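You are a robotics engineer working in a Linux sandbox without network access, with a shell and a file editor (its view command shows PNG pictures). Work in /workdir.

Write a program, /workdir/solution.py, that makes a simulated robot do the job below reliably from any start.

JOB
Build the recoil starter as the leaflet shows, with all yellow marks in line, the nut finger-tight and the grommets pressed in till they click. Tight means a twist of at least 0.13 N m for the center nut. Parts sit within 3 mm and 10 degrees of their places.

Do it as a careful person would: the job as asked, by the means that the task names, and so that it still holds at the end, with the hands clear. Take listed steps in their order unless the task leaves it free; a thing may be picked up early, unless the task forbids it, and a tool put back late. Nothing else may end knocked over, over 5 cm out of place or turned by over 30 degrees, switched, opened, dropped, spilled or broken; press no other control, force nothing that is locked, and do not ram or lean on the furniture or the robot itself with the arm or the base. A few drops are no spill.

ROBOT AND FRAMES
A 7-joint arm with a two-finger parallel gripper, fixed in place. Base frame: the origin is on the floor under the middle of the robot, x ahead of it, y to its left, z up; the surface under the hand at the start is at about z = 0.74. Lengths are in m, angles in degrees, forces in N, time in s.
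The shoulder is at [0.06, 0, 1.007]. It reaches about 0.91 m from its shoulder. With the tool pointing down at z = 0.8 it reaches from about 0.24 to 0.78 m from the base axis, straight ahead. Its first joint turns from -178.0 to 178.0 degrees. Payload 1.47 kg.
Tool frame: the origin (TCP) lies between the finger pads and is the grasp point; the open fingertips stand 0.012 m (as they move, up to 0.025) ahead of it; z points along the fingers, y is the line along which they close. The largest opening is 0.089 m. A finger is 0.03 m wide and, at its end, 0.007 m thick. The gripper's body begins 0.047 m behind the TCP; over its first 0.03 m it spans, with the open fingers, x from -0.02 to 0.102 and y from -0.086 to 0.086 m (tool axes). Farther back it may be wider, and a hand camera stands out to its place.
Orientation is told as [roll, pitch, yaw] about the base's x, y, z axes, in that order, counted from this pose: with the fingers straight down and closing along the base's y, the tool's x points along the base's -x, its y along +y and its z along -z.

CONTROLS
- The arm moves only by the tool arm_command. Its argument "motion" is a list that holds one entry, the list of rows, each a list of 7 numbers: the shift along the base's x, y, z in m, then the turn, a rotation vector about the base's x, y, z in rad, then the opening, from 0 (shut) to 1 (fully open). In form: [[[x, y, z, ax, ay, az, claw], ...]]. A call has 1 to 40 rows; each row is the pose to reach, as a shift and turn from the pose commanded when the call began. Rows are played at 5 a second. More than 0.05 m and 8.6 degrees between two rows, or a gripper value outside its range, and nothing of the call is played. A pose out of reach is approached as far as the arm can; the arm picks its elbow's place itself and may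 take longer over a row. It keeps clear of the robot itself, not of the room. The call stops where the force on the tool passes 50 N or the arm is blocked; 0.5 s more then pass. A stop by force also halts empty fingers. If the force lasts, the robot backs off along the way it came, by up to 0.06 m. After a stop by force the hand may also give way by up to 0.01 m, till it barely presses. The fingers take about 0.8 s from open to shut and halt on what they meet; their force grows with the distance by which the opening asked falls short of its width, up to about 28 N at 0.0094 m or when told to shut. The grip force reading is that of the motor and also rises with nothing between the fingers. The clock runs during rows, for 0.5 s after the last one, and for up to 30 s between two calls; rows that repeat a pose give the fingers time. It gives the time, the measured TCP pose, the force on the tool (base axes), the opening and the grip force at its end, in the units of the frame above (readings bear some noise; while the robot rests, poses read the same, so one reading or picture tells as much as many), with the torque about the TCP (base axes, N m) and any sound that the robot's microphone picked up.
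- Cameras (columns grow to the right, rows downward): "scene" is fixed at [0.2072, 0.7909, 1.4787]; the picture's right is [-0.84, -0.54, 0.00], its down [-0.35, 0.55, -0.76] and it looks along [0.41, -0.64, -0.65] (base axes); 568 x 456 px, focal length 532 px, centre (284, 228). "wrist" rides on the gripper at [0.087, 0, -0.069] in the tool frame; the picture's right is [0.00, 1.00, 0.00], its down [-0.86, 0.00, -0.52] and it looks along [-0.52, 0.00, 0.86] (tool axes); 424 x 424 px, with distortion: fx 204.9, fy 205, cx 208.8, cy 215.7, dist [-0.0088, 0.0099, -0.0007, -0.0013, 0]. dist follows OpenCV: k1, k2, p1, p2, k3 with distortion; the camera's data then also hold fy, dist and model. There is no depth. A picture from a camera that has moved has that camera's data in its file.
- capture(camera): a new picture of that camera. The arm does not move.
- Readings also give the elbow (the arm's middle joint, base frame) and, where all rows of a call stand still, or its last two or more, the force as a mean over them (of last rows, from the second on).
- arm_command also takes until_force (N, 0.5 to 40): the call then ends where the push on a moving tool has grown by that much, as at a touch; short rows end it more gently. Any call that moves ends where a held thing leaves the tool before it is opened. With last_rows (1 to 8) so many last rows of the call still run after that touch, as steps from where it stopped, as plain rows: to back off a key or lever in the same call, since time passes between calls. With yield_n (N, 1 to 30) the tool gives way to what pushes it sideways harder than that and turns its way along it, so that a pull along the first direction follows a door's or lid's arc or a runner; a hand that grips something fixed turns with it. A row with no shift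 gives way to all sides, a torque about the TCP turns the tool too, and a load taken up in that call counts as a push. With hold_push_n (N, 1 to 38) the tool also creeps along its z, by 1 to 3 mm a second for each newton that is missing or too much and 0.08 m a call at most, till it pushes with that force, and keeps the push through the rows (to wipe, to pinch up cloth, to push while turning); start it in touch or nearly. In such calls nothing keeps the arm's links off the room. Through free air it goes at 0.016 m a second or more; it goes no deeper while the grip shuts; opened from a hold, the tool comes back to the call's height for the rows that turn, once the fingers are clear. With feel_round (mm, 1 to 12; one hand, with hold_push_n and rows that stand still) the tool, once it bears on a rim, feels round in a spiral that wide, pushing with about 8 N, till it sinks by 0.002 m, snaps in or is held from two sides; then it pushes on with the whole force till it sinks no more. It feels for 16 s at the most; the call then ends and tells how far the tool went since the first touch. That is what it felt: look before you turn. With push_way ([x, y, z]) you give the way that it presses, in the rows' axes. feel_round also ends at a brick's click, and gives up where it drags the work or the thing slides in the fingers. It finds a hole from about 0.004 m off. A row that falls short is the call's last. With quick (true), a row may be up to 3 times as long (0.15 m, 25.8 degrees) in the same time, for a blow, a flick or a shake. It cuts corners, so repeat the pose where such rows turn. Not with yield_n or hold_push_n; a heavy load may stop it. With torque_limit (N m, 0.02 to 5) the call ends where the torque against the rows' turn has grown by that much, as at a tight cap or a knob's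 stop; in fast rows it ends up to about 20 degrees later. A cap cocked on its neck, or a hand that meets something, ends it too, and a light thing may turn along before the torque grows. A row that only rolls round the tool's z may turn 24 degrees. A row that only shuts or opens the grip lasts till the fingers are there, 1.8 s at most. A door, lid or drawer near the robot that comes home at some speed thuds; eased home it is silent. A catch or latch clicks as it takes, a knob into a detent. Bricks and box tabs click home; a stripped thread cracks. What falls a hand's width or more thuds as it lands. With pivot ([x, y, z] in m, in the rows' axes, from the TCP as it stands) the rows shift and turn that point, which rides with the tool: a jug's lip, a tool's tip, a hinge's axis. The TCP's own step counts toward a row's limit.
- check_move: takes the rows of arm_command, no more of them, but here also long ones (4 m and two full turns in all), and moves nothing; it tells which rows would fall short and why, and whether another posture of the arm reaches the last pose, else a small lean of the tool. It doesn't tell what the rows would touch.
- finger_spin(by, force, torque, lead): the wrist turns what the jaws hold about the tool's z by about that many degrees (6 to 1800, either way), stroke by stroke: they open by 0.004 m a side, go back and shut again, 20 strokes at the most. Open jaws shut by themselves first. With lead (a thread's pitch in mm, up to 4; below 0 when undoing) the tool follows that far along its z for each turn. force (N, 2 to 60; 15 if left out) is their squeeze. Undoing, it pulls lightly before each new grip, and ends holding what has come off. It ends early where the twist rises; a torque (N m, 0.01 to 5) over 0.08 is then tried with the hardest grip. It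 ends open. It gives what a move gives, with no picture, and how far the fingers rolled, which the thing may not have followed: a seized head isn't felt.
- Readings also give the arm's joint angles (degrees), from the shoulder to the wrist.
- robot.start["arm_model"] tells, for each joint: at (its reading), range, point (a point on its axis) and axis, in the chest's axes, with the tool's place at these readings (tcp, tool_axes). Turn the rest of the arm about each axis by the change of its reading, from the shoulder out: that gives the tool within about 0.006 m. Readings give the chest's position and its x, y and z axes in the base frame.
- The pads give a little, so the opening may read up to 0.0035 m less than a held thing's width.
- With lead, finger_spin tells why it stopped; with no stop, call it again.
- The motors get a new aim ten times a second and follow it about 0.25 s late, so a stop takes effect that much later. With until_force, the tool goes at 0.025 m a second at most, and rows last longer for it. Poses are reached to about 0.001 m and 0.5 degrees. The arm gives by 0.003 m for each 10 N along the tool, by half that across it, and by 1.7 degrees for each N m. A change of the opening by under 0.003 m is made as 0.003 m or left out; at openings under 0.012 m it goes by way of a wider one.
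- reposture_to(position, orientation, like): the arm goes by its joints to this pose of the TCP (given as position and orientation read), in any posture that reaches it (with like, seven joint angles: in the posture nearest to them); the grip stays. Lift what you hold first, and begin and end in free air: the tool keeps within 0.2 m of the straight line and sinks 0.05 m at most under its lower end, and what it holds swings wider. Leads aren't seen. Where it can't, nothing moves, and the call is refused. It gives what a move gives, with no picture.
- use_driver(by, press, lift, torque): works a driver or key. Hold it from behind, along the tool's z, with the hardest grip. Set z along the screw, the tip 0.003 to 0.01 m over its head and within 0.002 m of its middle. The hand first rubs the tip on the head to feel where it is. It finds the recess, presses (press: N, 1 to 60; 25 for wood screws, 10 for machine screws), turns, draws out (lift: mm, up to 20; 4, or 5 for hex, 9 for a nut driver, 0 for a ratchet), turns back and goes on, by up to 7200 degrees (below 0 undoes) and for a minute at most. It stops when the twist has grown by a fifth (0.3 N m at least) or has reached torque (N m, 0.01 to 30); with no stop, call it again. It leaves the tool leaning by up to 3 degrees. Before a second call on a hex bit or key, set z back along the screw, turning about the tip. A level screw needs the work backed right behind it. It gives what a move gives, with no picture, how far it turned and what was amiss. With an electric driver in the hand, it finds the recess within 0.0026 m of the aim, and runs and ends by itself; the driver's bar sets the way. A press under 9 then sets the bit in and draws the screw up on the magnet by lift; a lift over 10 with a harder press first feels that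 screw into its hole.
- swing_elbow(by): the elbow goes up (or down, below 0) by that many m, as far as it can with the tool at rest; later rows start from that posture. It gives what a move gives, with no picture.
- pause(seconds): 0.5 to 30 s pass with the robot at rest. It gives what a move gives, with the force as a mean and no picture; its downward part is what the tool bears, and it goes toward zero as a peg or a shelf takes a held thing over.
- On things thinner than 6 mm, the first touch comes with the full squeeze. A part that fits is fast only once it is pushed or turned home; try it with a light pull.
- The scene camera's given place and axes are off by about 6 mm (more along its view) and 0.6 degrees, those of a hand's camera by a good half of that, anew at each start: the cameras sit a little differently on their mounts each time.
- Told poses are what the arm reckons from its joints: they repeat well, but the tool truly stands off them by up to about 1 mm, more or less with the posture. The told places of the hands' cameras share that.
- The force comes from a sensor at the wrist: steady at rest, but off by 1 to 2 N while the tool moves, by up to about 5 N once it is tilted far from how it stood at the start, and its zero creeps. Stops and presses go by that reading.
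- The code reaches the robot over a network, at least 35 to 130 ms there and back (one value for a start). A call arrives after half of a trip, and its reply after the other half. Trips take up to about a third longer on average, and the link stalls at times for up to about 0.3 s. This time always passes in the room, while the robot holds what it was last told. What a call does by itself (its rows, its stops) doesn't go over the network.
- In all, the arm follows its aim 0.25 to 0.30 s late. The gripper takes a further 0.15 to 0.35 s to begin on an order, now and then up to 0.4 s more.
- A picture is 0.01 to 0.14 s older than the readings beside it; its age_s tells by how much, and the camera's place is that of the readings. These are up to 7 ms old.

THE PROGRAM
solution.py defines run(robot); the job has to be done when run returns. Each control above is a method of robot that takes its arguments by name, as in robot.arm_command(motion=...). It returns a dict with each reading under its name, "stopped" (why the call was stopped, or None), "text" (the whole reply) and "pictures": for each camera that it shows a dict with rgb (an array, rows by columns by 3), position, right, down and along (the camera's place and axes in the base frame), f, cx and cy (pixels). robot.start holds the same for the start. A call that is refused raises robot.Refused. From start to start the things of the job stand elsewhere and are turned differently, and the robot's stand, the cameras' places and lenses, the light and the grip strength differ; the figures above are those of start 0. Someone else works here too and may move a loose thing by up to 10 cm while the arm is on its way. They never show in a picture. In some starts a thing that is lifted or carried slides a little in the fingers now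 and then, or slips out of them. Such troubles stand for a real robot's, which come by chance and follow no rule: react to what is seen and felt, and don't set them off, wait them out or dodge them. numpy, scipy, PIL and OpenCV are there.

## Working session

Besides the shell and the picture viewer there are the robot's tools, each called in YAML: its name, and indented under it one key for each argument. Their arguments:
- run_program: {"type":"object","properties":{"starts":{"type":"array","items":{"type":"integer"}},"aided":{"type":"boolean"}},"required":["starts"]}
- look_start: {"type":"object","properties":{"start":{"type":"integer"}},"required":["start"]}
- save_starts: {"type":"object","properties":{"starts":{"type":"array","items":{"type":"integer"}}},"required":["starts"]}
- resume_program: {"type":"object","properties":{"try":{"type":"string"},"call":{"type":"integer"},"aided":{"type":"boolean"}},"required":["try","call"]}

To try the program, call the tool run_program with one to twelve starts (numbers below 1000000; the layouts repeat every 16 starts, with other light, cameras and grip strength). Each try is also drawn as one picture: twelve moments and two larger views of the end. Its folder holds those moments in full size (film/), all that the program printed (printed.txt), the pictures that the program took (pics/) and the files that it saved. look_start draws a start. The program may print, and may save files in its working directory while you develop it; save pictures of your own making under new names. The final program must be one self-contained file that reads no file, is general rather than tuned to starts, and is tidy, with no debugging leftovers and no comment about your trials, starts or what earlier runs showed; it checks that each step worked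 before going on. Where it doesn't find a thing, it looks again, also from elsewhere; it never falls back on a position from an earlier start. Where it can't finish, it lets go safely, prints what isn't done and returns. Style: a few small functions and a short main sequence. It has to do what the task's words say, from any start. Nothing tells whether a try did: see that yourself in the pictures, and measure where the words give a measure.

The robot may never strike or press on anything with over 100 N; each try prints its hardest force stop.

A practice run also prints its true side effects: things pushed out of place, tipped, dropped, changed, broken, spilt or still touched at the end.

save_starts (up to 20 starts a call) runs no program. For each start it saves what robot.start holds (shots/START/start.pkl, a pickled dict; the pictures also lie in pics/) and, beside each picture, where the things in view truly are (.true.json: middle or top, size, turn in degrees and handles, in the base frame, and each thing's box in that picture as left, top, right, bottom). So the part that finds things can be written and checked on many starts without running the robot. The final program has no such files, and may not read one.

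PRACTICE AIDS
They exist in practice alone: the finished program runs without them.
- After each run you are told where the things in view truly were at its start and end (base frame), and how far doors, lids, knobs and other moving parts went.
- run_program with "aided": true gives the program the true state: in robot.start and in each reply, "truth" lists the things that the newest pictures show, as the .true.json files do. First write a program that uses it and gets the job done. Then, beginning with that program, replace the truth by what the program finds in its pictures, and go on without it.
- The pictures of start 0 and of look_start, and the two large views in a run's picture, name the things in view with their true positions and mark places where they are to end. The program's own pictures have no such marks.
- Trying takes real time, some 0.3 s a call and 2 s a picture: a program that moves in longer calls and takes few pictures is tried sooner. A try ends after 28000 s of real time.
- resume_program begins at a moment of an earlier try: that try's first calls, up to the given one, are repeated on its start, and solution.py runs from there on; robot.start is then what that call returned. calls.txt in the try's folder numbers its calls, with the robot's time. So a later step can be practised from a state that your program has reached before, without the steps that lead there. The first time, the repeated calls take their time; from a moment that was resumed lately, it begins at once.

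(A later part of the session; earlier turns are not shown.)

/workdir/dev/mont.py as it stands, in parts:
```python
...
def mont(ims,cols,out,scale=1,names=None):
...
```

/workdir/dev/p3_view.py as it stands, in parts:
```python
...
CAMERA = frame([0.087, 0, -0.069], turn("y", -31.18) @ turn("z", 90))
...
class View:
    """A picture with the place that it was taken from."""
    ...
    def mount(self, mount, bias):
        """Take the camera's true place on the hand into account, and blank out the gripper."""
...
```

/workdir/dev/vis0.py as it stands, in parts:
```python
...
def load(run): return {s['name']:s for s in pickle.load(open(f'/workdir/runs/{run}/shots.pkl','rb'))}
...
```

```bash
cd /workdir; cat dev/p3_view.py dev/p4_hand.py
```

```text
# ---------------------------------------------------------------- pictures

CAMERA = frame([0.087, 0, -0.069], turn("y", -31.18) @ turn("z", 90))


def reach_of_tips(width):
    """How far the fingertips stand ahead of the TCP at this opening."""
    return np.interp(width / MM, [18, 26, 35, 49, 62, 76, 89], [25.2, 25.1, 24.6, 23, 20.6, 17.1, 12.4]) * MM


class View:
    """A picture with the place that it was taken from."""

    def __init__(self, picture, width=None):
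        self.image = picture["rgb"].astype(np.float32)
        self.focal = np.array([picture["f"], picture.get("fy", picture["f"])])
        self.centre = np.array([picture["cx"], picture["cy"]])
        self.dist = picture.get("dist", np.zeros(5))
        axes = np.column_stack([picture["right"], picture["down"], picture["along"]])
        self.told = frame(picture["position"], Rotation.from_matrix(axes).as_matrix())
        self.camera, self.tool, self.width = self.told, self.told @ np.linalg.inv(CAMERA), width
        self.clear = np.zeros(self.image.shape[:2], np.uint8)
        self.clear[3:-3, 3:-3] = 1

    def mount(self, mount, bias):
        """Take the camera's true place on the hand into account, and blank out the gripper."""
        self.tool = frame(-bias) @ self.told @ np.linalg.inv(CAMERA)
        self.camera = self.tool @ mount
        self.clear[3:-3, 3:-3] = 1
        pad = [(-0.7, -0.5), (8, -0.5), (-0.7, 40), (12, 30)]
        linkage = [(0, 35), (12, 28), (45, 45), (0, 55), (70, 62)]
        for outline in (pad, linkage):
            for side in (1, -1):
                corners = [(x, side * (self.width / 2 + y * MM), reach_of_tips(self.width) - z * MM)
                           for x in (-0.0155, 0.0155) for y, z in outline]
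                pixels = self.project(apply(self.tool, np.array(corners)))
                cv2.fillConvexPoly(self.clear, cv2.convexHull(np.rint(pixels).astype(np.int32)), 0)
        self.clear[int(self.project(apply(self.tool, np.array([0.026, 0, -0.044])))[1]):] = 0
        return self

    def project(self, points, camera=None):
        camera = self.camera if camera is None else camera
        q = (points - camera[:3, 3]) @ camera[:3, :3]
        depth = np.maximum(q[..., 2], 1e-3)
        x, y = q[..., 0] / depth, q[..., 1] / depth
        k1, k2, p1, p2 = self.dist[:4]
        r = x * x + y * y
        k = 1 + k1 * r + k2 * r * r
        bent = [x * k + 2 * p1 * x * y + p2 * (r + 2 * x * x), y * k + p1 * (r + 2 * y * y) + 2 * p2 * x * y]
        return self.centre + self.focal * np.stack(bent, -1)

    def sample(self, pixels, image=None, mode=cv2.INTER_CUBIC):
        pixels = np.atleast_2d(pixels).astype(np.float32)
        pixels = pixels[None] if pixels.ndim == 2 else pixels
        return cv2.remap(self.image if image is None else image, pixels, None, mode)

    def sees(self, pixels):
        return self.sample(pixels, self.clear, cv2.INTER_NEAREST).reshape(pixels.shape[:-1]) > 0


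def shown_edges(shape, pose, view):
    """The shape's edge points that the view shows, with their pixels and their normals there."""
    points, normals = apply(pose, shape[:, :3]), shape[:, 3:6] @ pose[:3, :3].T
    away = np.sum((points - view.camera[:3, 3]) * normals, axis=1)
    pixels = view.project(points)
    along = view.project(points + 0.1 * MM * np.cross(pose[:3, 2], normals)) - pixels
    across = np.c_[-along[:, 1], along[:, 0]] / np.linalg.norm(along, axis=1, keepdims=True)
    keep = (shape[:, 6] * away >= 0) & view.sees(pixels) & view.sees(pixels + across) & view.sees(pixels - across)
    return shape[keep], pixels[keep], across[keep]


def trace(shape, pose, view, span):
    """Find each shown edge point in the picture, within span pixels of where it should be."""
    shape, pixels, across = shown_edges(shape, pose, view)
    if len(shape) == 0:
        return shape[:, :3], pixels, across, np.zeros(0)
    offsets = np.arange(-span - 0.75, span + 0.76, 0.25)
    lines = pixels[:, None] + offsets[:, None] * across[:, None]
    sideways = 0.6 * across[:, None, ::-1] * [1, -1]
    profiles = sum(view.sample(lines + k * sideways) for k in (-1, 0, 1)) / 3
    drops, offsets = profiles[:, :-4] - profiles[:, 4:], offsets[2:-2]
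    tones = shape[:, None, 7:]
    strength = np.where(tones.any(axis=2), np.sum(drops * tones, axis=2), np.linalg.norm(drops, axis=2))
    before, middle, after = strength[:, :-2], strength[:, 1:-1], strength[:, 2:]
    peaks = middle * (middle > before) * (middle >= after) * np.exp(-(offsets[1:-1] / span) ** 2)
    best = (np.arange(len(shape)), peaks.argmax(axis=1))
    a, b, c = before[best], middle[best], after[best]
    found = offsets[1:-1][best[1]] + 0.125 * (a - c) / np.minimum(a - 2 * b + c, -1e-6)
    weight = np.clip((b - 3) / 12, 0, 1) * (peaks[best] > 0)
    return shape[:, :3], pixels + np.clip(found, -span, span)[:, None] * across, across, weight


def misses(traced, pose, view, camera=None):
    points, pixels, across, _ = traced
    return np.sum((view.project(apply(pose, points), camera) - pixels) * across, axis=1)


def fit(shape, pose, views, free=(0, 1, 5), spans=(3, 2, 1.5, 1.5)):
    """Move the pose, in its free directions, till the shape's edges lie on those in the pictures.
    Returns the pose and the share of the edge points that agree with it."""
    unit = np.eye(6)[list(free)] * np.r_[[MM] * 3, [np.radians(2)] * 3]
    for span in spans:
        traces = [trace(shape, pose, view, span) for view in views]
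        weight = np.concatenate([t[3] for t in traces])
        if np.count_nonzero(weight) < 12:
            return pose, 0.0

        def errors(x):
            moved = nudged(pose, x @ unit)
            return np.concatenate([misses(t, moved, v) for t, v in zip(traces, views)])

        x = np.zeros(len(unit))
        miss = errors(x)
        slope = np.column_stack([(errors(0.01 * e) - miss) / 0.01 for e in np.eye(len(unit))])
        for _ in range(8):
            trust = weight / (1 + ((miss + slope @ x) / (0.2 * span)) ** 2)
            x = np.linalg.solve(slope.T * trust @ slope + 0.02 * np.eye(len(x)), -slope.T * trust @ miss)
        pose = nudged(pose, x @ unit)
    return pose, float(np.mean(weight * (np.abs(miss + slope @ x) < 0.6)))


def match(shape, pose, view, radius, yaws=(0,)):
    """The pose near the given one, and with one of the added yaws, whose edges suit the picture best."""
    smooth = cv2.GaussianBlur(view.image, (0, 0), 0.8)
    slopes = [cv2.Sobel(smooth, cv2.CV_32F, *d, scale=-0.125) for d in ((1, 0), (0, 1))]
    pitch = np.linalg.norm(view.camera[:3, 3] - pose[:3, 3]) / view.focal[0]
    steps = np.arange(-np.ceil(radius / pitch), np.ceil(radius / pitch) + 0.5) * pitch
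    shifts = np.array([(x, y, 0) for x in steps for y in steps])
    best, found = -1.0, pose
    for yaw in yaws:
        turned = pose @ level([0, 0, 0], yaw)
        shown, _, across = shown_edges(shape, turned, view)
        if len(shown) < 12:
            continue
        pixels = view.project(apply(turned, shown[:, :3]) + shifts[:, None])
        drops = sum(view.sample(pixels, s, cv2.INTER_LINEAR) * across[:, k, None] for k, s in enumerate(slopes))
        tones = shown[:, 7:]
        strength = np.where(tones.any(axis=1), np.sum(drops * tones, axis=2), np.linalg.norm(drops, axis=2))
        scores = np.mean(np.tanh(strength / 15), axis=1)
        if scores.max() > best:
            best, found = scores.max(), frame(shifts[scores.argmax()]) @ turned
    return found


# ---------------------------------------------------------------- the arm

SHOULDER = np.array([0.06, 0, 1.007])
DOWN = np.diag([-1.0, 1.0, -1.0])
WIDEST = 0.0888
LOOKING_DOWN = 31


def pointing(yaw, tilt=0.0):
    """The tool's axes with the camera standing out toward yaw and the fingers leaning that way."""
    return turn("z", yaw) @ turn("y", -tilt) @ turn("x", 180)


def bearing(position):
    return np.degrees(np.arctan2(position[1] - SHOULDER[1], position[0] - SHOULDER[0]))


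def reachable(pose, stretch=0.638):
    axis = pose[:3, 2]
    wrist = pose[:3, 3] - 0.247 * axis - SHOULDER
    aside = np.linalg.norm(np.cross(wrist, axis)) - 0.076
    return np.hypot(wrist @ axis, aside) < stretch and abs(wrap(yaw_of(pose) - bearing(pose[:3, 3]))) < 155


def between(a, b, step):
    """Poses from a to b, with the wrist turning the way that keeps it off its stop."""
    yaws = [bearing(p[:3, 3]) + wrap(yaw_of(p) - bearing(p[:3, 3])) for p in (a, b)]
    leans = [turn("z", -yaw) @ p[:3, :3] for yaw, p in zip(yaws, (a, b))]
    lean = Rotation.from_matrix(leans[1] @ leans[0].T).as_rotvec()
    shift, swing = b[:3, 3] - a[:3, 3], yaws[1] - yaws[0]
    count = max(1, np.linalg.norm(shift) / step, np.hypot(swing, np.degrees(np.linalg.norm(lean))) / 7.5)
    return [frame(a[:3, 3] + k * shift,
                  turn("z", yaws[0] + k * swing) @ Rotation.from_rotvec(k * lean).as_matrix() @ leans[0])
            for k in np.linspace(0, 1, int(np.ceil(count)) + 1)[1:]]


class Hand:
    """Moves the tool to poses in the base frame and takes pictures from it."""

    def __init__(self, robot):
        self.robot, self.claw = robot, 1.0
        self.mount, self.bias = CAMERA, np.zeros(3)
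        self.note(robot.start)
        self.aim = self.pose

    def note(self, reply):
        self.reply, self.width = reply, reply["grip_width"]
        self.pose = frame(reply["position"], turn("xyz", reply["orientation"]) @ DOWN)
        return reply

    def play(self, poses, **options):
        """Pass through the poses. Tells whether the last one was reached."""
        rows = [[*map(float, step_between(self.aim, pose)), self.claw] for pose in poses]
        reply = self.note(self.robot.arm_command(motion=[rows], **options))
        error = step_between(poses[-1], self.pose)
        arrived = not reply["stopped"] and np.linalg.norm(error[:3]) < 2.5 * MM and np.linalg.norm(error[3:]) < 0.03
        self.aim = nudged(poses[-1], 0.25 * error) if arrived and "hold_push_n" not in options else self.pose
        return arrived

    def move(self, *goals, step=0.035, **options):
        poses = [self.aim]
        for goal in goals:
            poses += between(poses[-1], goal, step)
        poses = poses[1:] + [poses[-1]] * 2
        while poses:
            turns = np.cumsum([np.linalg.norm(step_between(a, b)[3:]) for a, b in zip([self.aim] + poses, poses)])
            count = min(40, int(np.sum(turns < 2.9)))
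            if not self.play(poses[:count], **options):
                return False
            poses = poses[count:]
        return True

    def travel(self, goal, height, step=0.035):
        """Go up to the height, across, and down to the goal."""
        over = [raised(p, height - p[2, 3]) for p in (self.aim, goal) if p[2, 3] < height - MM]
        return self.move(*over, goal, step=step)

    def open_to(self, width):
        self.claw = float(np.clip(width / WIDEST, 0, 1))
        self.play([self.aim] * 3)

    def reposture(self, pose):
        """Go to the pose with the elbow up and the wrist in the middle of its range."""
        side = bearing(pose[:3, 3])
        angles = Rotation.from_matrix(pose[:3, :3] @ DOWN).as_euler("xyz", degrees=True)
        self.note(self.robot.reposture_to(position=pose[:3, 3].tolist(), orientation=angles.tolist(),
                                          like=[side, 0, 0, 100, 0, 70, wrap(side - yaw_of(pose))]))
        self.aim = self.pose

    def look(self):
        picture = self.robot.capture(camera="wrist")["pictures"]["wrist"]
        return View(picture, self.width).mount(self.mount, self.bias)


def viewpoint(target, distance, yaw, tilt):
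    """The tool's pose from which the camera has the target in its middle."""
    camera = frame([0, 0, 0], pointing(yaw, tilt)) @ CAMERA
    return frame(target - distance * camera[:3, 2] - camera[:3, 3], pointing(yaw, tilt))
```

```bash
cd /workdir; cat dev/v1.py dev/rec.py dev/common.py dev/mont.py
```

```text
def ps(T): return f'{(T[:3,3]*1000).round(1).tolist()} y{yaw_of(T):.1f} t{tilt_of(T):.1f}'
def calibrate(hand, housing):
    target, side = housing[:3, 3] + 0.025 * UP, bearing(housing[:3, 3])
    views, offsets = [], []
    for yaw, tilt, distance in [(0, 31, .24), (0, 55, .2), (-45, 20, .19), (-100, 0, .18), (0, 0, .18), (100, 0, .18), (45, 20, .19)]:
        hand.move(viewpoint(target, distance, side + yaw, tilt))
        views.append(hand.look())
        offsets.append(views[-1].tool[:3, 3] - hand.pose[:3, 3])
    hand.bias = np.mean(offsets, axis=0)
    traces = []
    for view in views:
        view.mount(CAMERA, hand.bias)
        pose, share = fit(HOUSING, match(HOUSING, housing, view, 0.008), [view], (0, 1, 2, 5))
        traces.append(trace(HOUSING, pose, view, 1.5)); print(round(share,2),end=' ')
    def solution(x):
        return CAMERA @ nudged(np.eye(4), x[:6]), nudged(housing, np.r_[x[6:9], 0, 0, x[9]])
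    def errors(x):
        mount, pose = solution(x)
        return np.concatenate([misses(t, pose, v, v.tool @ mount) * t[3] for t, v in zip(traces, views)])
    r = least_squares(errors, np.zeros(10), loss="cauchy", f_scale=0.4, x_scale=MM)
    hand.mount, housing = solution(r.x)
    print('cal', (r.x[:6]*1000).round(2), (hand.bias*1000).round(2), np.median(abs(r.fun)).round(2), ps(housing))
    return housing

def grip_pose(part, pose, yaw, tilt):
    axes = pointing(yaw, tilt)
    lead = min(1, tilt / 12) * 11 * MM * np.cos(np.radians(tilt))
    tips = pose[:3, 3] + turn("z", yaw) @ [lead, 0, part.tips + 15 * MM * np.sin(np.radians(tilt))]
    return frame(tips - reach_of_tips(part.width) * axes[:, 2], axes)

def truth(robot, part, near):
    th=[t for t in robot.capture(camera='scene')['truth']['things'] if t['name']==part.name] if 0 else [t for t in TRUTH if t['name']==part.name]
    t=th[near]
    yaw=t['yaw']+(90 if part is PAWL else -90); p=np.array([*t['centre'][:2],t['foot_top_z'][0]])
    off={CASSETTE.name:-.0045,PAWL.name:-.011}.get(part.name,0)
    return level(p+turn('z',yaw)@[off,0,0],yaw)

def pick(hand, part, guess):
    top = guess[:3, 3] + part.height * UP
    side = bearing(top)
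    tilt = next(t for t in range(31, 60, 2) if reachable(viewpoint(top, .17, side, t)))
    hand.travel(viewpoint(top, .17, side, tilt), SAFE)
    v1 = hand.look()
    pose, q = fit(part.shape, match(part.shape, guess, v1, .006, np.arange(-6, 7, 3) if part.period else (0,)), [v1], (0, 1, 5) if part.period else (0, 1))
    yaw = side
    if part is CASSETTE: yaw = yaw_of(pose) + 180
    if part is PAWL: yaw = yaw_of(pose)
    if part is WASHER: yaw = 0
    if part is NUT: yaw = side + (yaw_of(pose) - side + 30) % 60 - 30
    tilt = next(t for t in range(0, 60) if all(reachable(raised(grip_pose(part, pose, yaw, t), h)) for h in (0, .1)))
    hand.claw = (part.width + 12 * MM) / WIDEST
    hand.travel(raised(grip_pose(part, pose, yaw, tilt), .025), SAFE - .03)
    v2 = hand.look()
    p2, q2 = fit(part.shape, pose, [v1, v2], (0, 1, 2, 5) if part.period else (0, 1, 2))
    print(part.name, 'top', ps(pose), round(q, 2), 'both', ps(p2), round(q2, 2), 'tilt', tilt)
    pose = p2
    ok = hand.move(grip_pose(part, pose, yaw, tilt), step=.005, until_force=5)
    hand.open_to(max(0, part.width - 12 * MM))
    v = hand.look()
    p3, q3 = fit(part.shape, pose, [v], (0, 1, 5) if part.period else (0, 1))
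    held = np.linalg.inv(v.tool) @ p3
    print('   grasp', ok, hand.width, hand.reply['grip_force'], hand.reply['ft_force'], ps(p3), round(q3, 2), 'held', (held[:3, 3] * 1000).round(2))
    return held

def place(hand, part, held, goal, entry):
    if not part.period or part is NUT:
        goal = level(goal[:3, 3], yaw_of(hand.pose @ held) - yaw_of(hand.pose) + bearing(goal[:3, 3]))
    hand.move(raised(hand.aim, .015), step=.005)
    hand.travel(raised(goal, entry + .005) @ np.linalg.inv(held), SAFE, step=.025)
    v = hand.look()
    p, q = fit(part.shape, v.tool @ held, [v], (0, 1, 5) if part.period else (0, 1))
    p6, q6 = fit(part.shape, v.tool @ held, [v], range(6) if part.period else range(5))
    print('   hover', hand.width, 'slide', (step_between(v.tool @ held, p) * 1000).round(1), round(q, 2), (step_between(v.tool @ held, p6) * 1000).round(1), round(q6, 2), hand.reply['stopped'])
    def state(tag):
        d = (hand.pose @ held)[:3, 3] - goal[:3, 3]
        print('   ', tag, (d * 1000).round(1), hand.reply['ft_force'], hand.width, [l for l in hand.reply['text'].split('\n')[8:] if not l.startswith(('chest', 'joints allow', 'elbow'))]); return d[2]
    state('above')
    hand.move(raised(goal, -.003) @ np.linalg.inv(held), step=.003, until_force=5)
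    h = state('down')
    if h > .0025 or part is GROMMET:
        hand.play([hand.aim] * 5, hold_push_n=25 if part is GROMMET else 8, feel_round=3, push_way=[0, 0, -1])
        h = state('felt')
    hand.look()
    if part is NUT:
        for i in range(3):
            hand.note(hand.robot.finger_spin(by=1800, force=15, torque=.2, lead=1.25)); hand.aim = hand.pose; state('spin')
            if 'tight' in hand.reply['text'] or 'twist' in hand.reply['text']: break
    hand.open_to(part.width + 8 * MM)
    hand.move(raised(hand.aim, .03), step=.01)
    v = hand.look()
    p, q = fit(part.shape, raised(goal, h), [v], (0, 1, 2, 5) if part.period else (0, 1, 2))
    print('   placed', ps(p), round(q, 2), 'goal', ps(goal))
    return p

SAFE = .868
def run(robot):
    global TRUTH
    TRUTH = robot.start['truth']; TRUTH = TRUTH['things'] if isinstance(TRUTH, dict) else TRUTH
    hand = Hand(robot)
    hand.reposture(viewpoint(np.array([.62, .0, .74]), .33, 0, 31)); hand.look()
    hand.move(viewpoint(np.array([.6, .38, .74]), .33, 10, 31)); hand.look()
    housing = calibrate(hand, level([.64, .2, .751], 180))
    at = lambda z, r=0, a=0, yaw=0: housing @ level([0, 0, z], a) @ level([r, 0, 0], yaw)
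    def step(part, n, goal, entry):
        return place(hand, part, pick(hand, part, truth(robot, part, n)), goal, entry)
    step(CASSETTE, 0, at(0), STUD_TOP)
    p = step(PULLEY, 0, at(.012), STUD_TOP - .012)
    hand.travel(viewpoint(p[:3, 3], .19, 19, 31), SAFE); v = hand.look()
    p, q = fit(PULLEY.shape, p, [v], (0, 1, 2, 5)); print('pulley', ps(p), q)
    for n, a in enumerate(PIN_ANGLES):
        step(PAWL, n, p @ level([0, 0, .0134], a) @ level([PIN_RADIUS, 0, 0], 90), .009)
    step(SPRING, 0, at(.0365), STUD_TOP - .0365)
    step(RETAINER, 0, at(.045), STUD_TOP - .045)
    step(WASHER, 0, at(.055), STUD_TOP - .055)
    step(NUT, 0, at(.060), STUD_TOP - .060)
    for n, a in enumerate(EAR_ANGLES):
        step(GROMMET, n, at(RIM - .0082, EAR_RADIUS, a), .0082)
    hand.travel(viewpoint(p[:3, 3], .22, 19, 31), SAFE); hand.look()
    hand.move(viewpoint(p[:3, 3], .22, 19, 65)); hand.look()


import pickle as _pickle, traceback as _tb
class _Rec:
    def __init__(s, robot):
        s._r = robot; s.start = robot.start; s.Refused = robot.Refused; s.log = [('start', {}, dict(robot.start))]
    def __getattr__(s, name):
        def call(**kw):
            rep = getattr(s._r, name)(**kw); s.log.append((name, kw, dict(rep))); return rep
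        return call
_run = run
def run(robot):
    r = _Rec(robot); globals()['_REC'] = r
    try: _run(r)
    finally: _pickle.dump(r.log, open('log.pkl', 'wb'))
import pickle,glob,sys
for f in sorted(glob.glob('/workdir/dev/p[0-9]_*.py')): exec(compile(open(f).read(),f,'exec'))
sys.path.insert(0,'/workdir/dev')
from mont import mont
def overlay(v,shape,pose,half=40,k=6,gain=1.3):
    c=v.project(pose[:3,3]); x0,y0=np.round(c-half).astype(int)
    im=cv2.getRectSubPix(v.image*np.where(v.clear,1,.6)[...,None].astype(np.float32),(2*half,2*half),(x0+half-.5,y0+half-.5))
    im=np.clip(cv2.resize(im,None,fx=k,fy=k,interpolation=cv2.INTER_CUBIC)*gain,0,255).astype(np.uint8)
    if shape is not None:
        t=trace(shape,pose,v,1.5); ok=(t[3]>.3)&(abs(misses(t,pose,v))<.6)
        for q,o in zip((v.project(apply(pose,t[0]))-[x0,y0]+.5)*k,ok): cv2.circle(im,(int(q[0]),int(q[1])),1,(0,255,0) if o else (255,0,255),-1)
    return im
def ps(T): return f'{(T[:3,3]*1000).round(2).tolist()} yaw {yaw_of(T):.1f} tilt {tilt_of(T):.1f}'
import sys,pickle,numpy as np,cv2
def mont(ims,cols,out,scale=1,names=None):
    ims=[cv2.resize(i,None,fx=scale,fy=scale,interpolation=cv2.INTER_CUBIC) for i in ims]
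    h=max(i.shape[0] for i in ims);w=max(i.shape[1] for i in ims)
    rows=(len(ims)+cols-1)//cols
    W=np.zeros((rows*h,cols*w,3),np.uint8)
    for k,i in enumerate(ims):
        if i.ndim==2: i=np.dstack([i]*3)
        i=i.copy()
        if names: cv2.putText(i,str(names[k]),(3,14),0,.5,(255,255,0),1)
        W[k//cols*h:k//cols*h+i.shape[0],k%cols*w:k%cols*w+i.shape[1]]=i
    cv2.imwrite(out,W[...,::-1])
if __name__=='__main__':
    S=pickle.load(open(sys.argv[1]+'/shots.pkl','rb')); sc=float(sys.argv[2]); cols=int(sys.argv[3])
    sel=[s for i,s in enumerate(S) if s['name'] in sys.argv[4:] or str(i) in sys.argv[4:] or len(sys.argv)==4]
    mont([s['pic']['rgb'] for s in sel],cols,'/tmp/a.png',sc,[s['name'] for s in sel])
```

View /workdir/start0/pics/000_scene.png

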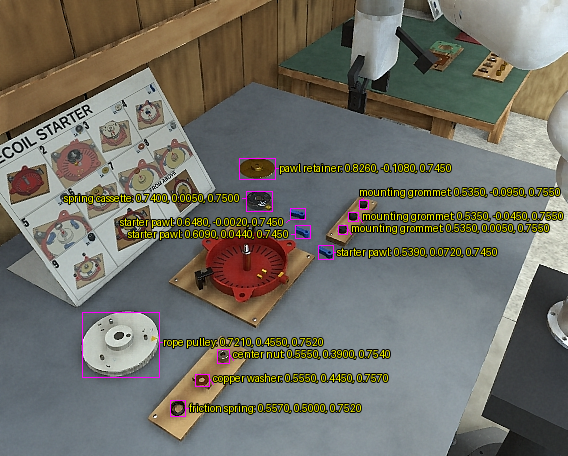

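View /workdir/start0/pics/000_wrist.png

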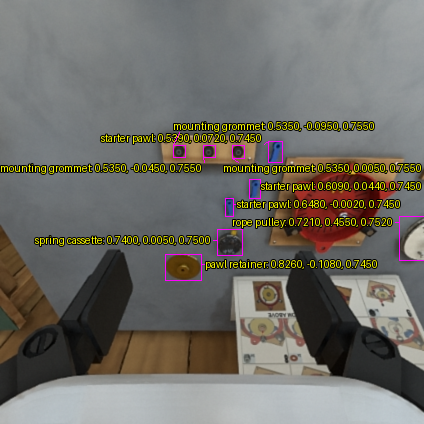

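```bash
cd /workdir; cat > /tmp/t1.py <<'E'
exec(open('/workdir/dev/common.py').read())
L=pickle.load(open('runs/007_start25/log.pkl','rb'))
for i,(n,k,r) in enumerate(L):
    print(i,n,len(k['motion'][0]) if 'motion' in k else '', r.get('position'), r.get('orientation'), r.get('stopped'), r.get('joint angles'))
    if r.get('text') and ('short' in r['text'] or 'reach' in r['text'] or r.get('stopped')): print(r['text'])
print(L[0][2].keys())
print(L[1][2]['text'])
E
python3 /tmp/t1.py; cat solution.py | tail -60
```

```text
0 start  [0.4138, 0.2712, 1.0535] [0.0, 0.0, -0.1] None [37.6, -6.6, -0.1, 110.0, 0.0, 76.6, -142.4]
1 reposture_to  [0.5155, 0.1569, 0.936] [0.0, 30.9, -160.9] None [-26.1, -14.6, 48.1, 145.5, 32.6, 15.4, -24.3]
2 capture  None None None None
3 arm_command 7 [0.5396, -0.0424, 0.9355] [-0.2, 31.1, 175.0] None [-40.2, -12.7, 37.8, 146.4, 25.3, 13.7, -19.0]
4 capture  None None None None
5 arm_command 5 [0.4972, 0.0047, 0.8313] [-0.1, 31.1, -179.7] None [-54.5, 7.4, 69.2, 151.3, 69.9, -13.9, -60.7]
6 capture  None None None None
7 arm_command 5 [0.4665, 0.0985, 0.8214] [0.0, 30.9, -166.5] None [-54.1, 12.5, 82.3, 155.8, 64.2, -20.2, -56.8]
8 capture  None None None None
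9 arm_command 8 [0.6921, -0.0039, 0.8259] [0.1, 31.1, 179.8] None [-28.5, 51.9, 52.7, 86.5, 109.6, -40.4, -129.7]
10 capture  None None None None
11 arm_command 5 [0.7539, -0.1175, 0.8204] [0.2, 31.0, 170.4] None [-24.2, 72.9, 57.9, 42.6, 112.0, -54.2, -154.1]
12 capture  None None None None
13 arm_command 19 [0.7529, -0.1162, 0.8746] [0.0, 31.1, 170.4] None [-21.6, 75.5, 75.2, 31.3, 99.7, -65.4, -159.8]
time_s: 15.4
position: [0.7529, -0.1162, 0.8746]
orientation: [0.0, 31.1, 170.4]
ft_force: [0.0, 0.3, 0.0]
ft_torque: [-0.02, 0.01, -0.01]
grip_width: 0.0887
grip_force: 0.0
joint angles: [-21.6, 75.5, 75.2, 31.3, 99.7, -65.4, -159.8]
elbow: [0.346, -0.0592, 1.0671]
out of reach, approached as far as the arm can: row 2 (row 2: the arm is stretched; short by 0.032 m and 0.0 degrees)
joints allow a turn about the tool's z of: [340.0, -20.0]
chest position: [0.0001, -0.0, 1.0071]
chest axes: [[1.0, 0.0, 0.0], [0.0, 1.0, 0.0], [0.0, 0.0, 1.0]]
14 capture  None None None None
15 arm_command 14 [0.7099, 0.2812, 0.8392] [0.0, 31.0, -157.6] None [12.9, 80.2, 79.0, 28.2, 93.9, -64.2, -159.6]
time_s: 18.5
position: [0.7099, 0.2812, 0.8392]
orientation: [0.0, 31.0, -157.6]
ft_force: [0.0, -0.1, -0.1]
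ft_torque: [0.03, -0.01, -0.01]
grip_width: 0.0887
grip_force: 0.0
joint angles: [12.9, 80.2, 79.0, 28.2, 93.9, -64.2, -159.6]
elbow: [0.331, 0.115, 1.047]
out of reach, approached as far as the arm can: row 10 (row 10: the arm is stretched; short by 0.045 m and 4.0 degrees)
joints allow a turn about the tool's z of: [340.0, -20.0]
chest position: [0.0001, -0.0, 1.0071]
chest axes: [[1.0, 0.0, 0.0], [0.0, 1.0, 0.0], [0.0, 0.0, 1.0]]
16 capture  None None None None
17 arm_command 8 [0.5259, 0.4214, 0.8335] [0.2, 31.3, -137.8] None [3.2, 69.5, 78.8, 89.4, 85.0, -59.8, -124.2]
18 capture  None None None None
19 arm_command 10 [0.5368, 0.4295, 0.8294] [0.0, 19.2, -119.2] None [19.2, 82.1, 89.8, 46.3, 94.2, -76.2, -174.9]
time_s: 22.6
position: [0.5368, 0.4295, 0.8294]
orientation: [0.0, 19.2, -119.2]
ft_force: [0.1, -0.5, -0.1]
ft_torque: [0.03, 0.01, 0.01]
grip_width: 0.0887
grip_force: 0.1
joint angles: [19.2, 82.1, 89.8, 46.3, 94.2, -76.2, -174.9]
elbow: [0.317, 0.1451, 1.0469]
out of reach, approached as far as the arm can: row 4 (row 4: joint 7 at its end (1 is at the shoulder); short by 0.004 m and 6.0 degrees)
joints allow a turn about the tool's z of: [350.0, 0.0]
chest position: [0.0001, -0.0, 1.0071]
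chest axes: [[1.0, 0.0001, 0.0], [-0.0001, 1.0, 0.0], [0.0, 0.0, 1.0]]
20 capture  None None None None
dict_keys(['stopped', 'text', 'time_s', 'position', 'orientation', 'ft_force', 'ft_torque', 'grip_width', 'grip_force', 'joint angles', 'elbow', 'chest position', 'chest axes', 'truth', 'pictures', 'arm_model'])
time_s: 3.2
position: [0.5155, 0.1569, 0.936]
orientation: [0.0, 30.9, -160.9]
ft_force: [-0.3, 0.2, -0.1]
ft_torque: [-0.02, -0.06, -0.02]
grip_width: 0.0887
grip_force: 0.0
joint angles: [-26.1, -14.6, 48.1, 145.5, 32.6, 15.4, -24.3]
elbow: [0.041, 0.0529, 1.299]
chest position: [0.0001, -0.0, 1.0071]
chest axes: [[1.0, 0.0, 0.0], [0.0, 1.0, 0.0], [0.0, 0.0, 1.0]]
            if not self.play(poses[:count], **options):
                return False
            poses = poses[count:]
        return True

    def travel(self, goal, height, step=0.035):
        """Go up to the height, across, and down to the goal."""
        over = [raised(p, height - p[2, 3]) for p in (self.aim, goal) if p[2, 3] < height - MM]
        return self.move(*over, goal, step=step)

    def open_to(self, width):
        self.claw = float(np.clip(width / WIDEST, 0, 1))
        self.play([self.aim] * 3)

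    def reposture(self, pose):
        """Go to the pose with the elbow up and the wrist in the middle of its range."""
        side = bearing(pose[:3, 3])
        angles = Rotation.from_matrix(pose[:3, :3] @ DOWN).as_euler("xyz", degrees=True)
        self.note(self.robot.reposture_to(position=pose[:3, 3].tolist(), orientation=angles.tolist(),
                                          like=[side, 0, 0, 100, 0, 70, wrap(side - yaw_of(pose))]))
        self.aim = self.pose

    def look(self):
        picture = self.robot.capture(camera="wrist")["pictures"]["wrist"]
        return View(picture, self.width).mount(self.mount, self.bias)


def viewpoint(target, distance, yaw, tilt):
    """The tool's pose from which the camera has the target in its middle."""
    camera = frame([0, 0, 0], pointing(yaw, tilt)) @ CAMERA
    return frame(target - distance * camera[:3, 2] - camera[:3, 3], pointing(yaw, tilt))


def run(robot):
    T = robot.start['truth']; T = T['things'] if isinstance(T, dict) else T
    hand = Hand(robot)
    def post(b,r=.52): return viewpoint(SHOULDER*[1,1,0]+turn('z',b)@[r,0,.74], .30, b, 31)
    hand.reposture(post(19)); hand.look()
    hand.move(post(-5),step=.045); hand.look()
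    for n in ['mounting grommet','starter pawl','spring cassette','pawl retainer',None,'rope pulley','copper washer']:
        if n is None: hand.travel(post(42),.95,step=.045); hand.look(); continue
        c=np.array([t for t in T if t['name']==n][0]['centre']); side=bearing(c)
        tilt = next(t for t in range(31, 60, 2) if reachable(viewpoint(c, .18, side, t)))
        hand.move(viewpoint(c,.18,side,tilt),step=.045); hand.look()
    hand.move(viewpoint(c,.16,90,0)); hand.look()


import pickle as _pickle, traceback as _tb
class _Rec:
    def __init__(s, robot):
        s._r = robot; s.start = robot.start; s.Refused = robot.Refused; s.log = [('start', {}, dict(robot.start))]
    def __getattr__(s, name):
        def call(**kw):
            rep = getattr(s._r, name)(**kw); s.log.append((name, kw, dict(rep))); return rep
        return call
_run = run
def run(robot):
    r = _Rec(robot); globals()['_REC'] = r
    try: _run(r)
    finally: _pickle.dump(r.log, open('log.pkl', 'wb'))
```

```bash
cd /workdir; cat > /tmp/t1.py <<'E'
exec(open('/workdir/dev/common.py').read())
L=pickle.load(open('runs/006_start0/log.pkl','rb'))
last=None
for i,(n,k,r) in enumerate(L):
    if 'joint angles' in r and r['joint angles']:
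        j=np.array(r['joint angles'])
        if last is None or abs(j-last).max()>12: print(i,n[:5],r['time_s'], r.get('position'), r.get('orientation'), j.round().astype(int).tolist(), round(r['elbow'][2],2)); last=j
print(L[0][2]['arm_model'])
E
python3 /tmp/t1.py
```

```text
0 start 0.0 [0.5326, -0.0433, 1.0435] [0.0, 0.0, 0.0] [-109, -46, 74, 102, 44, 93, 141] 1.22
1 repos 3.6 [0.5818, 0.0004, 0.9657] [0.0, 31.1, 180.0] [0, -6, 0, 137, 0, 18, 0] 1.3
3 arm_c 7.0 [0.5627, 0.3733, 0.9664] [0.0, 30.9, -170.1] [19, 15, 22, 109, -37, 35, 56] 1.28
5 arm_c 9.4 [0.6039, 0.1868, 0.912] [0.0, 30.9, -161.0] [-7, 10, 25, 129, -14, 12, 10] 1.29
7 arm_c 11.6 [0.5698, 0.1752, 0.8485] [-0.4, 54.9, -161.3] [50, 28, -36, 147, -15, -48, 23] 1.25
9 arm_c 14.4 [0.6213, 0.2091, 0.8677] [-0.1, 20.0, 154.1] [72, 36, -54, 108, 21, 38, 38] 1.23
11 arm_c 17.2 [0.6407, 0.1942, 0.8615] [0.0, -0.1, 98.9] [56, 46, -52, 87, 38, 66, 78] 1.19
13 arm_c 21.3 [0.6461, 0.2018, 0.8612] [0.3, 0.1, -160.9] [44, 40, -34, 86, 24, 62, -14] 1.21
15 arm_c 25.3 [0.6376, 0.2056, 0.8608] [0.2, -0.2, -61.1] [33, 34, -17, 89, 11, 58, -106] 1.22
17 arm_c 28.1 [0.6307, 0.1805, 0.8674] [0.1, 20.0, -115.9] [29, 24, -18, 107, 35, 42, -75] 1.25
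19 arm_c 32.0 [0.7058, 0.0037, 0.8183] [0.0, 31.0, -179.6] [28, 35, -25, 110, 55, 11, -42] 1.22
21 arm_c 34.9 [0.7462, 0.0039, 0.7891] [-0.1, 0.0, 166.4] [20, 61, -36, 61, 34, 67, -1] 1.11
27 arm_c 45.0 [0.6408, 0.2001, 0.8431] [0.0, 0.0, -179.8] [49, 42, -40, 88, 29, 61, 2] 1.2
34 arm_c 58.1 [0.6896, 0.433, 0.8309] [0.0, 30.9, -145.5] [51, 52, -22, 78, 34, 24, -21] 1.15
36 arm_c 60.2 [0.7216, 0.4563, 0.8079] [-0.1, 24.1, -145.3] [45, 69, -24, 47, 29, 44, -11] 1.07
42 arm_c 70.4 [0.6412, 0.2003, 0.8613] [-0.3, 24.0, 179.7] [64, 31, -45, 113, 29, 24, 3] 1.24
50 arm_c 93.0 [0.6035, 0.1884, 0.8498] [0.1, 31.0, -161.1] [43, 19, -19, 128, 39, 4, -31] 1.27
52 arm_c 96.3 [0.4905, 0.0673, 0.8165] [-0.4, 31.0, -171.5] [67, 18, -73, 151, -70, -24, 65] 1.28
54 arm_c 99.8 [0.5282, 0.0749, 0.7946] [-0.1, 0.1, 174.6] [58, 26, -50, 126, 31, 41, -7] 1.26
60 arm_c 110.2 [0.596, 0.1982, 0.8211] [-0.2, 0.2, 93.9] [67, 46, -58, 100, 45, 60, 79] 1.19
67 arm_c 120.6 [0.5599, 0.0413, 0.8165] [0.4, 30.8, -175.1] [7, 15, 9, 138, 70, -8, -62] 1.28
69 arm_c 123.5 [0.5991, 0.0449, 0.7955] [0.6, -0.4, -178.9] [42, 34, -41, 110, 29, 47, -16] 1.23
75 arm_c 133.4 [0.6637, 0.1639, 0.8219] [0.7, -0.4, -146.1] [40, 44, -33, 85, 26, 59, -33] 1.19
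82 arm_c 143.1 [0.5987, -0.0037, 0.8162] [0.2, 30.7, -179.9] [22, 20, -13, 131, 69, -1, -59] 1.27
84 arm_c 146.0 [0.6385, -0.0029, 0.7943] [-0.1, -0.2, -167.9] [31, 40, -37, 100, 30, 51, -31] 1.21
90 arm_c 158.1 [0.6593, 0.2401, 0.8208] [0.1, 0.0, -26.4] [29, 43, -10, 79, 8, 58, -136] 1.18
97 arm_c 168.9 [0.5297, 0.4726, 0.8228] [-0.3, 31.1, -134.8] [62, 35, -15, 107, 36, 9, -28] 1.22
99 arm_c 171.7 [0.5579, 0.501, 0.7996] [0.1, 1.1, -134.8] [57, 62, -24, 52, 23, 68, -9] 1.1
105 arm_c 182.5 [0.642, 0.2011, 0.8457] [0.0, 1.0, -160.9] [47, 40, -36, 89, 26, 59, -16] 1.2
112 arm_c 193.9 [0.7881, -0.1027, 0.816] [0.1, 31.2, 172.0] [16, 51, -30, 86, 50, 22, -32] 1.16
114 arm_c 196.2 [0.83, -0.1074, 0.7961] [-0.1, 16.9, 172.2] [6, 70, -33, 47, 38, 54, -13] 1.07
120 arm_c 207.4 [0.6437, 0.2018, 0.85] [0.0, 16.9, -161.1] [51, 31, -35, 107, 30, 33, -20] 1.24
127 arm_c 217.5 [0.5265, 0.419, 0.8236] [-0.1, 31.2, -138.4] [60, 30, -14, 116, 41, 5, -32] 1.24
129 arm_c 220.6 [0.5557, 0.4459, 0.8046] [-0.1, 0.1, 180.0] [65, 56, -37, 70, 33, 65, 26] 1.14
135 arm_c 231.0 [0.6413, 0.2004, 0.8417] [-0.2, 0.2, -161.1] [48, 42, -38, 88, 28, 60, -16] 1.2
142 arm_c 240.1 [0.5245, 0.3663, 0.826] [0.2, 30.8, -141.6] [60, 25, -16, 123, 48, 3, -38] 1.25
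144 arm_c 243.2 [0.5554, 0.3907, 0.801] [0.0, 0.0, -117.9] [58, 45, -27, 84, 22, 56, -37] 1.18
150 arm_c 253.0 [0.6409, 0.2005, 0.8462] [0.0, -0.1, -160.9] [48, 41, -38, 88, 28, 61, -16] 1.2
154 finge 317.6 [0.6406, 0.1998, 0.8343] [0.8, -0.2, 8.9] [45, 41, -34, 89, 26, 58, 174] 1.2
156 finge 412.4 [0.6405, 0.2001, 0.8304] [-0.4, 0.2, -177.4] [16, 36, 3, 90, -2, 54, 18] 1.21
160 arm_c 418.9 [0.4966, 0.0046, 0.83] [-0.1, 31.1, -179.4] [8, 1, -8, 160, -3, -12, 3] 1.3
162 arm_c 421.5 [0.5355, 0.0047, 0.806] [0.1, 0.1, -179.4] [7, 15, -7, 127, 3, 38, -2] 1.28
168 arm_c 431.0 [0.5949, 0.1201, 0.8158] [-0.1, -0.1, -167.2] [13, 26, -1, 109, 1, 46, -1] 1.25
176 arm_c 448.1 [0.4965, -0.0413, 0.8298] [0.0, 31.1, 174.7] [-2, 1, -4, 159, -2, -12, 2] 1.3
178 arm_c 450.7 [0.5364, -0.0448, 0.8061] [0.0, -0.1, 174.7] [-2, 16, -4, 126, 2, 38, -1] 1.27
184 arm_c 461.6 [0.7339, 0.2013, 0.8157] [0.0, 0.2, -163.6] [14, 59, 4, 52, -4, 69, 2] 1.11
192 arm_c 474.6 [0.4971, -0.0872, 0.83] [-0.1, 30.8, 168.9] [-2, 2, -12, 158, -11, -11, 8] 1.3
194 arm_c 477.3 [0.5363, -0.0947, 0.8056] [0.0, 0.0, 168.7] [-9, 17, -3, 124, 1, 39, -1] 1.27
200 arm_c 488.7 [0.5946, 0.2805, 0.8156] [-0.2, 0.1, -152.2] [17, 36, 13, 93, -9, 52, 6] 1.21
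208 arm_c 506.4 [0.6039, 0.1881, 0.8795] [-0.1, 31.1, -161.0] [10, 13, 8, 130, -9, 6, 7] 1.28
210 arm_c 508.6 [0.5491, 0.1689, 0.8385] [0.6, 65.1, -160.4] [35, 36, -17, 150, -2, -69, 10] 1.22
{'at': [-109.21, -46.55, 74.31, 102.14, 44.4, 92.67, 141.2], 'range': [[-175.0, 175.0], [-116.0, 118.0], [-175.0, 175.0], [-3.0, 181.0], [-175.0, 175.0], [-95.0, 178.0], [-175.0, 175.0]], 'point': [[0.06, 0.0, 0.0], [0.06, 0.0, 0.0], [0.13, 0.2009, 0.2015], [0.1745, 0.175, 0.2118], [0.4731, 0.0046, 0.2833], [0.4731, 0.0046, 0.2833], [0.5324, -0.043, 0.1864]], 'axis': [[0.0, 0.0, 1.0], [0.9443, -0.3291, 0.0], [0.2389, 0.6855, 0.6877], [0.4733, 0.5362, -0.6989], [0.7787, -0.6256, 0.0473], [0.6263, 0.7796, 0.0], [0.0006, -0.0005, -1.0]], 'slides': [False, False, False, False, False, False, False], 'tcp': [0.5325, -0.0431, 0.0366], 'tool_axes': [[-1.0, -0.0004, -0.0006], [-0.0004, 1.0, -0.0005], [0.0006, -0.0005, -1.0]]}
```

```bash
cd /workdir; cat >> dev/common.py <<'E'
def pics(path):
    L=pickle.load(open(path+'/log.pkl','rb')); w=.0888; out=[]
    for n,k,r in L:
        w=r.get('grip_width',w) or w
        if n=='capture' and k['camera']=='wrist': out.append(View(r['pictures']['wrist'],w).mount(CAMERA,np.zeros(3)))
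    return L,out
def things(r):
    T=r['truth']; return T['things'] if isinstance(T,dict) else T
def u8(im): return np.clip(im,0,255).astype(np.uint8)
E
cat > /tmp/t1.py <<'E'
exec(open('/workdir/dev/common.py').read())
ims=[]
for s in (19,22,26,31):
    L,V=pics(f'runs/007_start{s}')
    print(s,[np.median(v.image[v.clear>0],axis=0).astype(int).tolist() for v in V])
    print('  body',[np.median(v.image[395:420,150:270].reshape(-1,3),axis=0).astype(int).tolist() for v in V])
    ims+=[u8(V[i].image) for i in (0,1,6,8)]
mont(ims,4,'/tmp/a.png')
print(things(L[0][2]))
E
python3 /tmp/t1.py
```

```text
19 [[84, 88, 93], [88, 93, 100], [87, 92, 98], [80, 81, 85], [81, 86, 92], [76, 81, 86], [94, 100, 107], [85, 91, 97], [85, 91, 97], [96, 103, 109]]
  body [[114, 107, 104], [117, 108, 101], [116, 110, 106], [103, 96, 91], [103, 94, 85], [87, 76, 66], [145, 145, 145], [117, 111, 106], [125, 122, 120], [137, 134, 130]]
22 [[114, 104, 96], [95, 91, 86], [107, 102, 96], [89, 87, 84], [83, 81, 77], [86, 85, 81], [129, 125, 118], [115, 112, 106], [112, 110, 103], [111, 109, 103]]
  body [[115, 94, 77], [89, 74, 60], [113, 89, 71], [90, 74, 59], [83, 66, 51], [81, 64, 44], [117, 102, 87], [135, 119, 96], [122, 104, 82], [118, 100, 78]]
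26 [[117, 112, 105], [110, 107, 102], [100, 98, 92], [101, 95, 89], [96, 91, 86], [86, 84, 79], [121, 120, 117], [102, 101, 98], [108, 108, 103], [117, 115, 108]]
  body [[139, 118, 97], [134, 112, 90], [128, 111, 93], [133, 114, 94], [114, 99, 80], [105, 90, 72], [169, 156, 140], [127, 105, 83], [148, 135, 117], [163, 152, 137]]
31 [[121, 106, 97], [116, 107, 100], [120, 110, 103], [110, 96, 88], [94, 86, 80], [102, 95, 88], [131, 121, 115], [109, 101, 95], [121, 113, 104], [121, 113, 103]]
  body [[123, 95, 76], [115, 91, 73], [123, 93, 73], [112, 88, 72], [94, 73, 56], [96, 72, 52], [120, 99, 83], [125, 102, 82], [130, 103, 85], [134, 108, 88]]
[{'name': 'spring cassette', 'centre': [0.712, 0.003, 0.75], 'size': [0.056, 0.065, 0.02], 'yaw': -79.0, 'tilt': 0, 'foot_top_z': [0.74, 0.76]}, {'name': 'rope pulley', 'centre': [0.698, 0.415, 0.752], 'size': [0.124, 0.124, 0.025], 'yaw': -112.0, 'tilt': 0, 'foot_top_z': [0.74, 0.765]}, {'name': 'starter pawl', 'centre': [0.524, 0.068, 0.745], 'size': [0.015, 0.036, 0.01], 'yaw': -96.0, 'tilt': 0, 'foot_top_z': [0.74, 0.751]}, {'name': 'starter pawl', 'centre': [0.639, 0.031, 0.745], 'size': [0.015, 0.036, 0.01], 'yaw': -110.0, 'tilt': 0, 'foot_top_z': [0.74, 0.751]}, {'name': 'starter pawl', 'centre': [0.655, -0.055, 0.745], 'size': [0.015, 0.036, 0.01], 'yaw': -85.0, 'tilt': 0, 'foot_top_z': [0.74, 0.751]}, {'name': 'friction spring', 'centre': [0.555, 0.5, 0.752], 'size': [0.022, 0.022, 0.009], 'yaw': -90.0, 'tilt': 0, 'foot_top_z': [0.748, 0.757]}, {'name': 'pawl retainer', 'centre': [0.717, -0.14, 0.745], 'size': [0.088, 0.088, 0.011], 'yaw': -87.0, 'tilt': 0, 'foot_top_z': [0.74, 0.751]}, {'name': 'copper washer', 'centre': [0.558, 0.458, 0.753], 'size': [0.022, 0.022, 0.002], 'yaw': -94.0, 'tilt': 23, 'foot_top_z': [0.748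, 0.759]}, {'name': 'center nut', 'centre': [0.555, 0.39, 0.754], 'size': [0.017, 0.02, 0.012], 'yaw': -90.0, 'tilt': 0, 'foot_top_z': [0.748, 0.76]}, {'name': 'mounting grommet', 'centre': [0.535, 0.005, 0.755], 'size': [0.019, 0.019, 0.019], 'yaw': -90.0, 'tilt': 0, 'foot_top_z': [0.746, 0.764]}, {'name': 'mounting grommet', 'centre': [0.535, -0.045, 0.755], 'size': [0.019, 0.019, 0.019], 'yaw': -90.0, 'tilt': 0, 'foot_top_z': [0.746, 0.764]}, {'name': 'mounting grommet', 'centre': [0.535, -0.095, 0.755], 'size': [0.019, 0.019, 0.019], 'yaw': -90.0, 'tilt': 0, 'foot_top_z': [0.746, 0.764]}]
```

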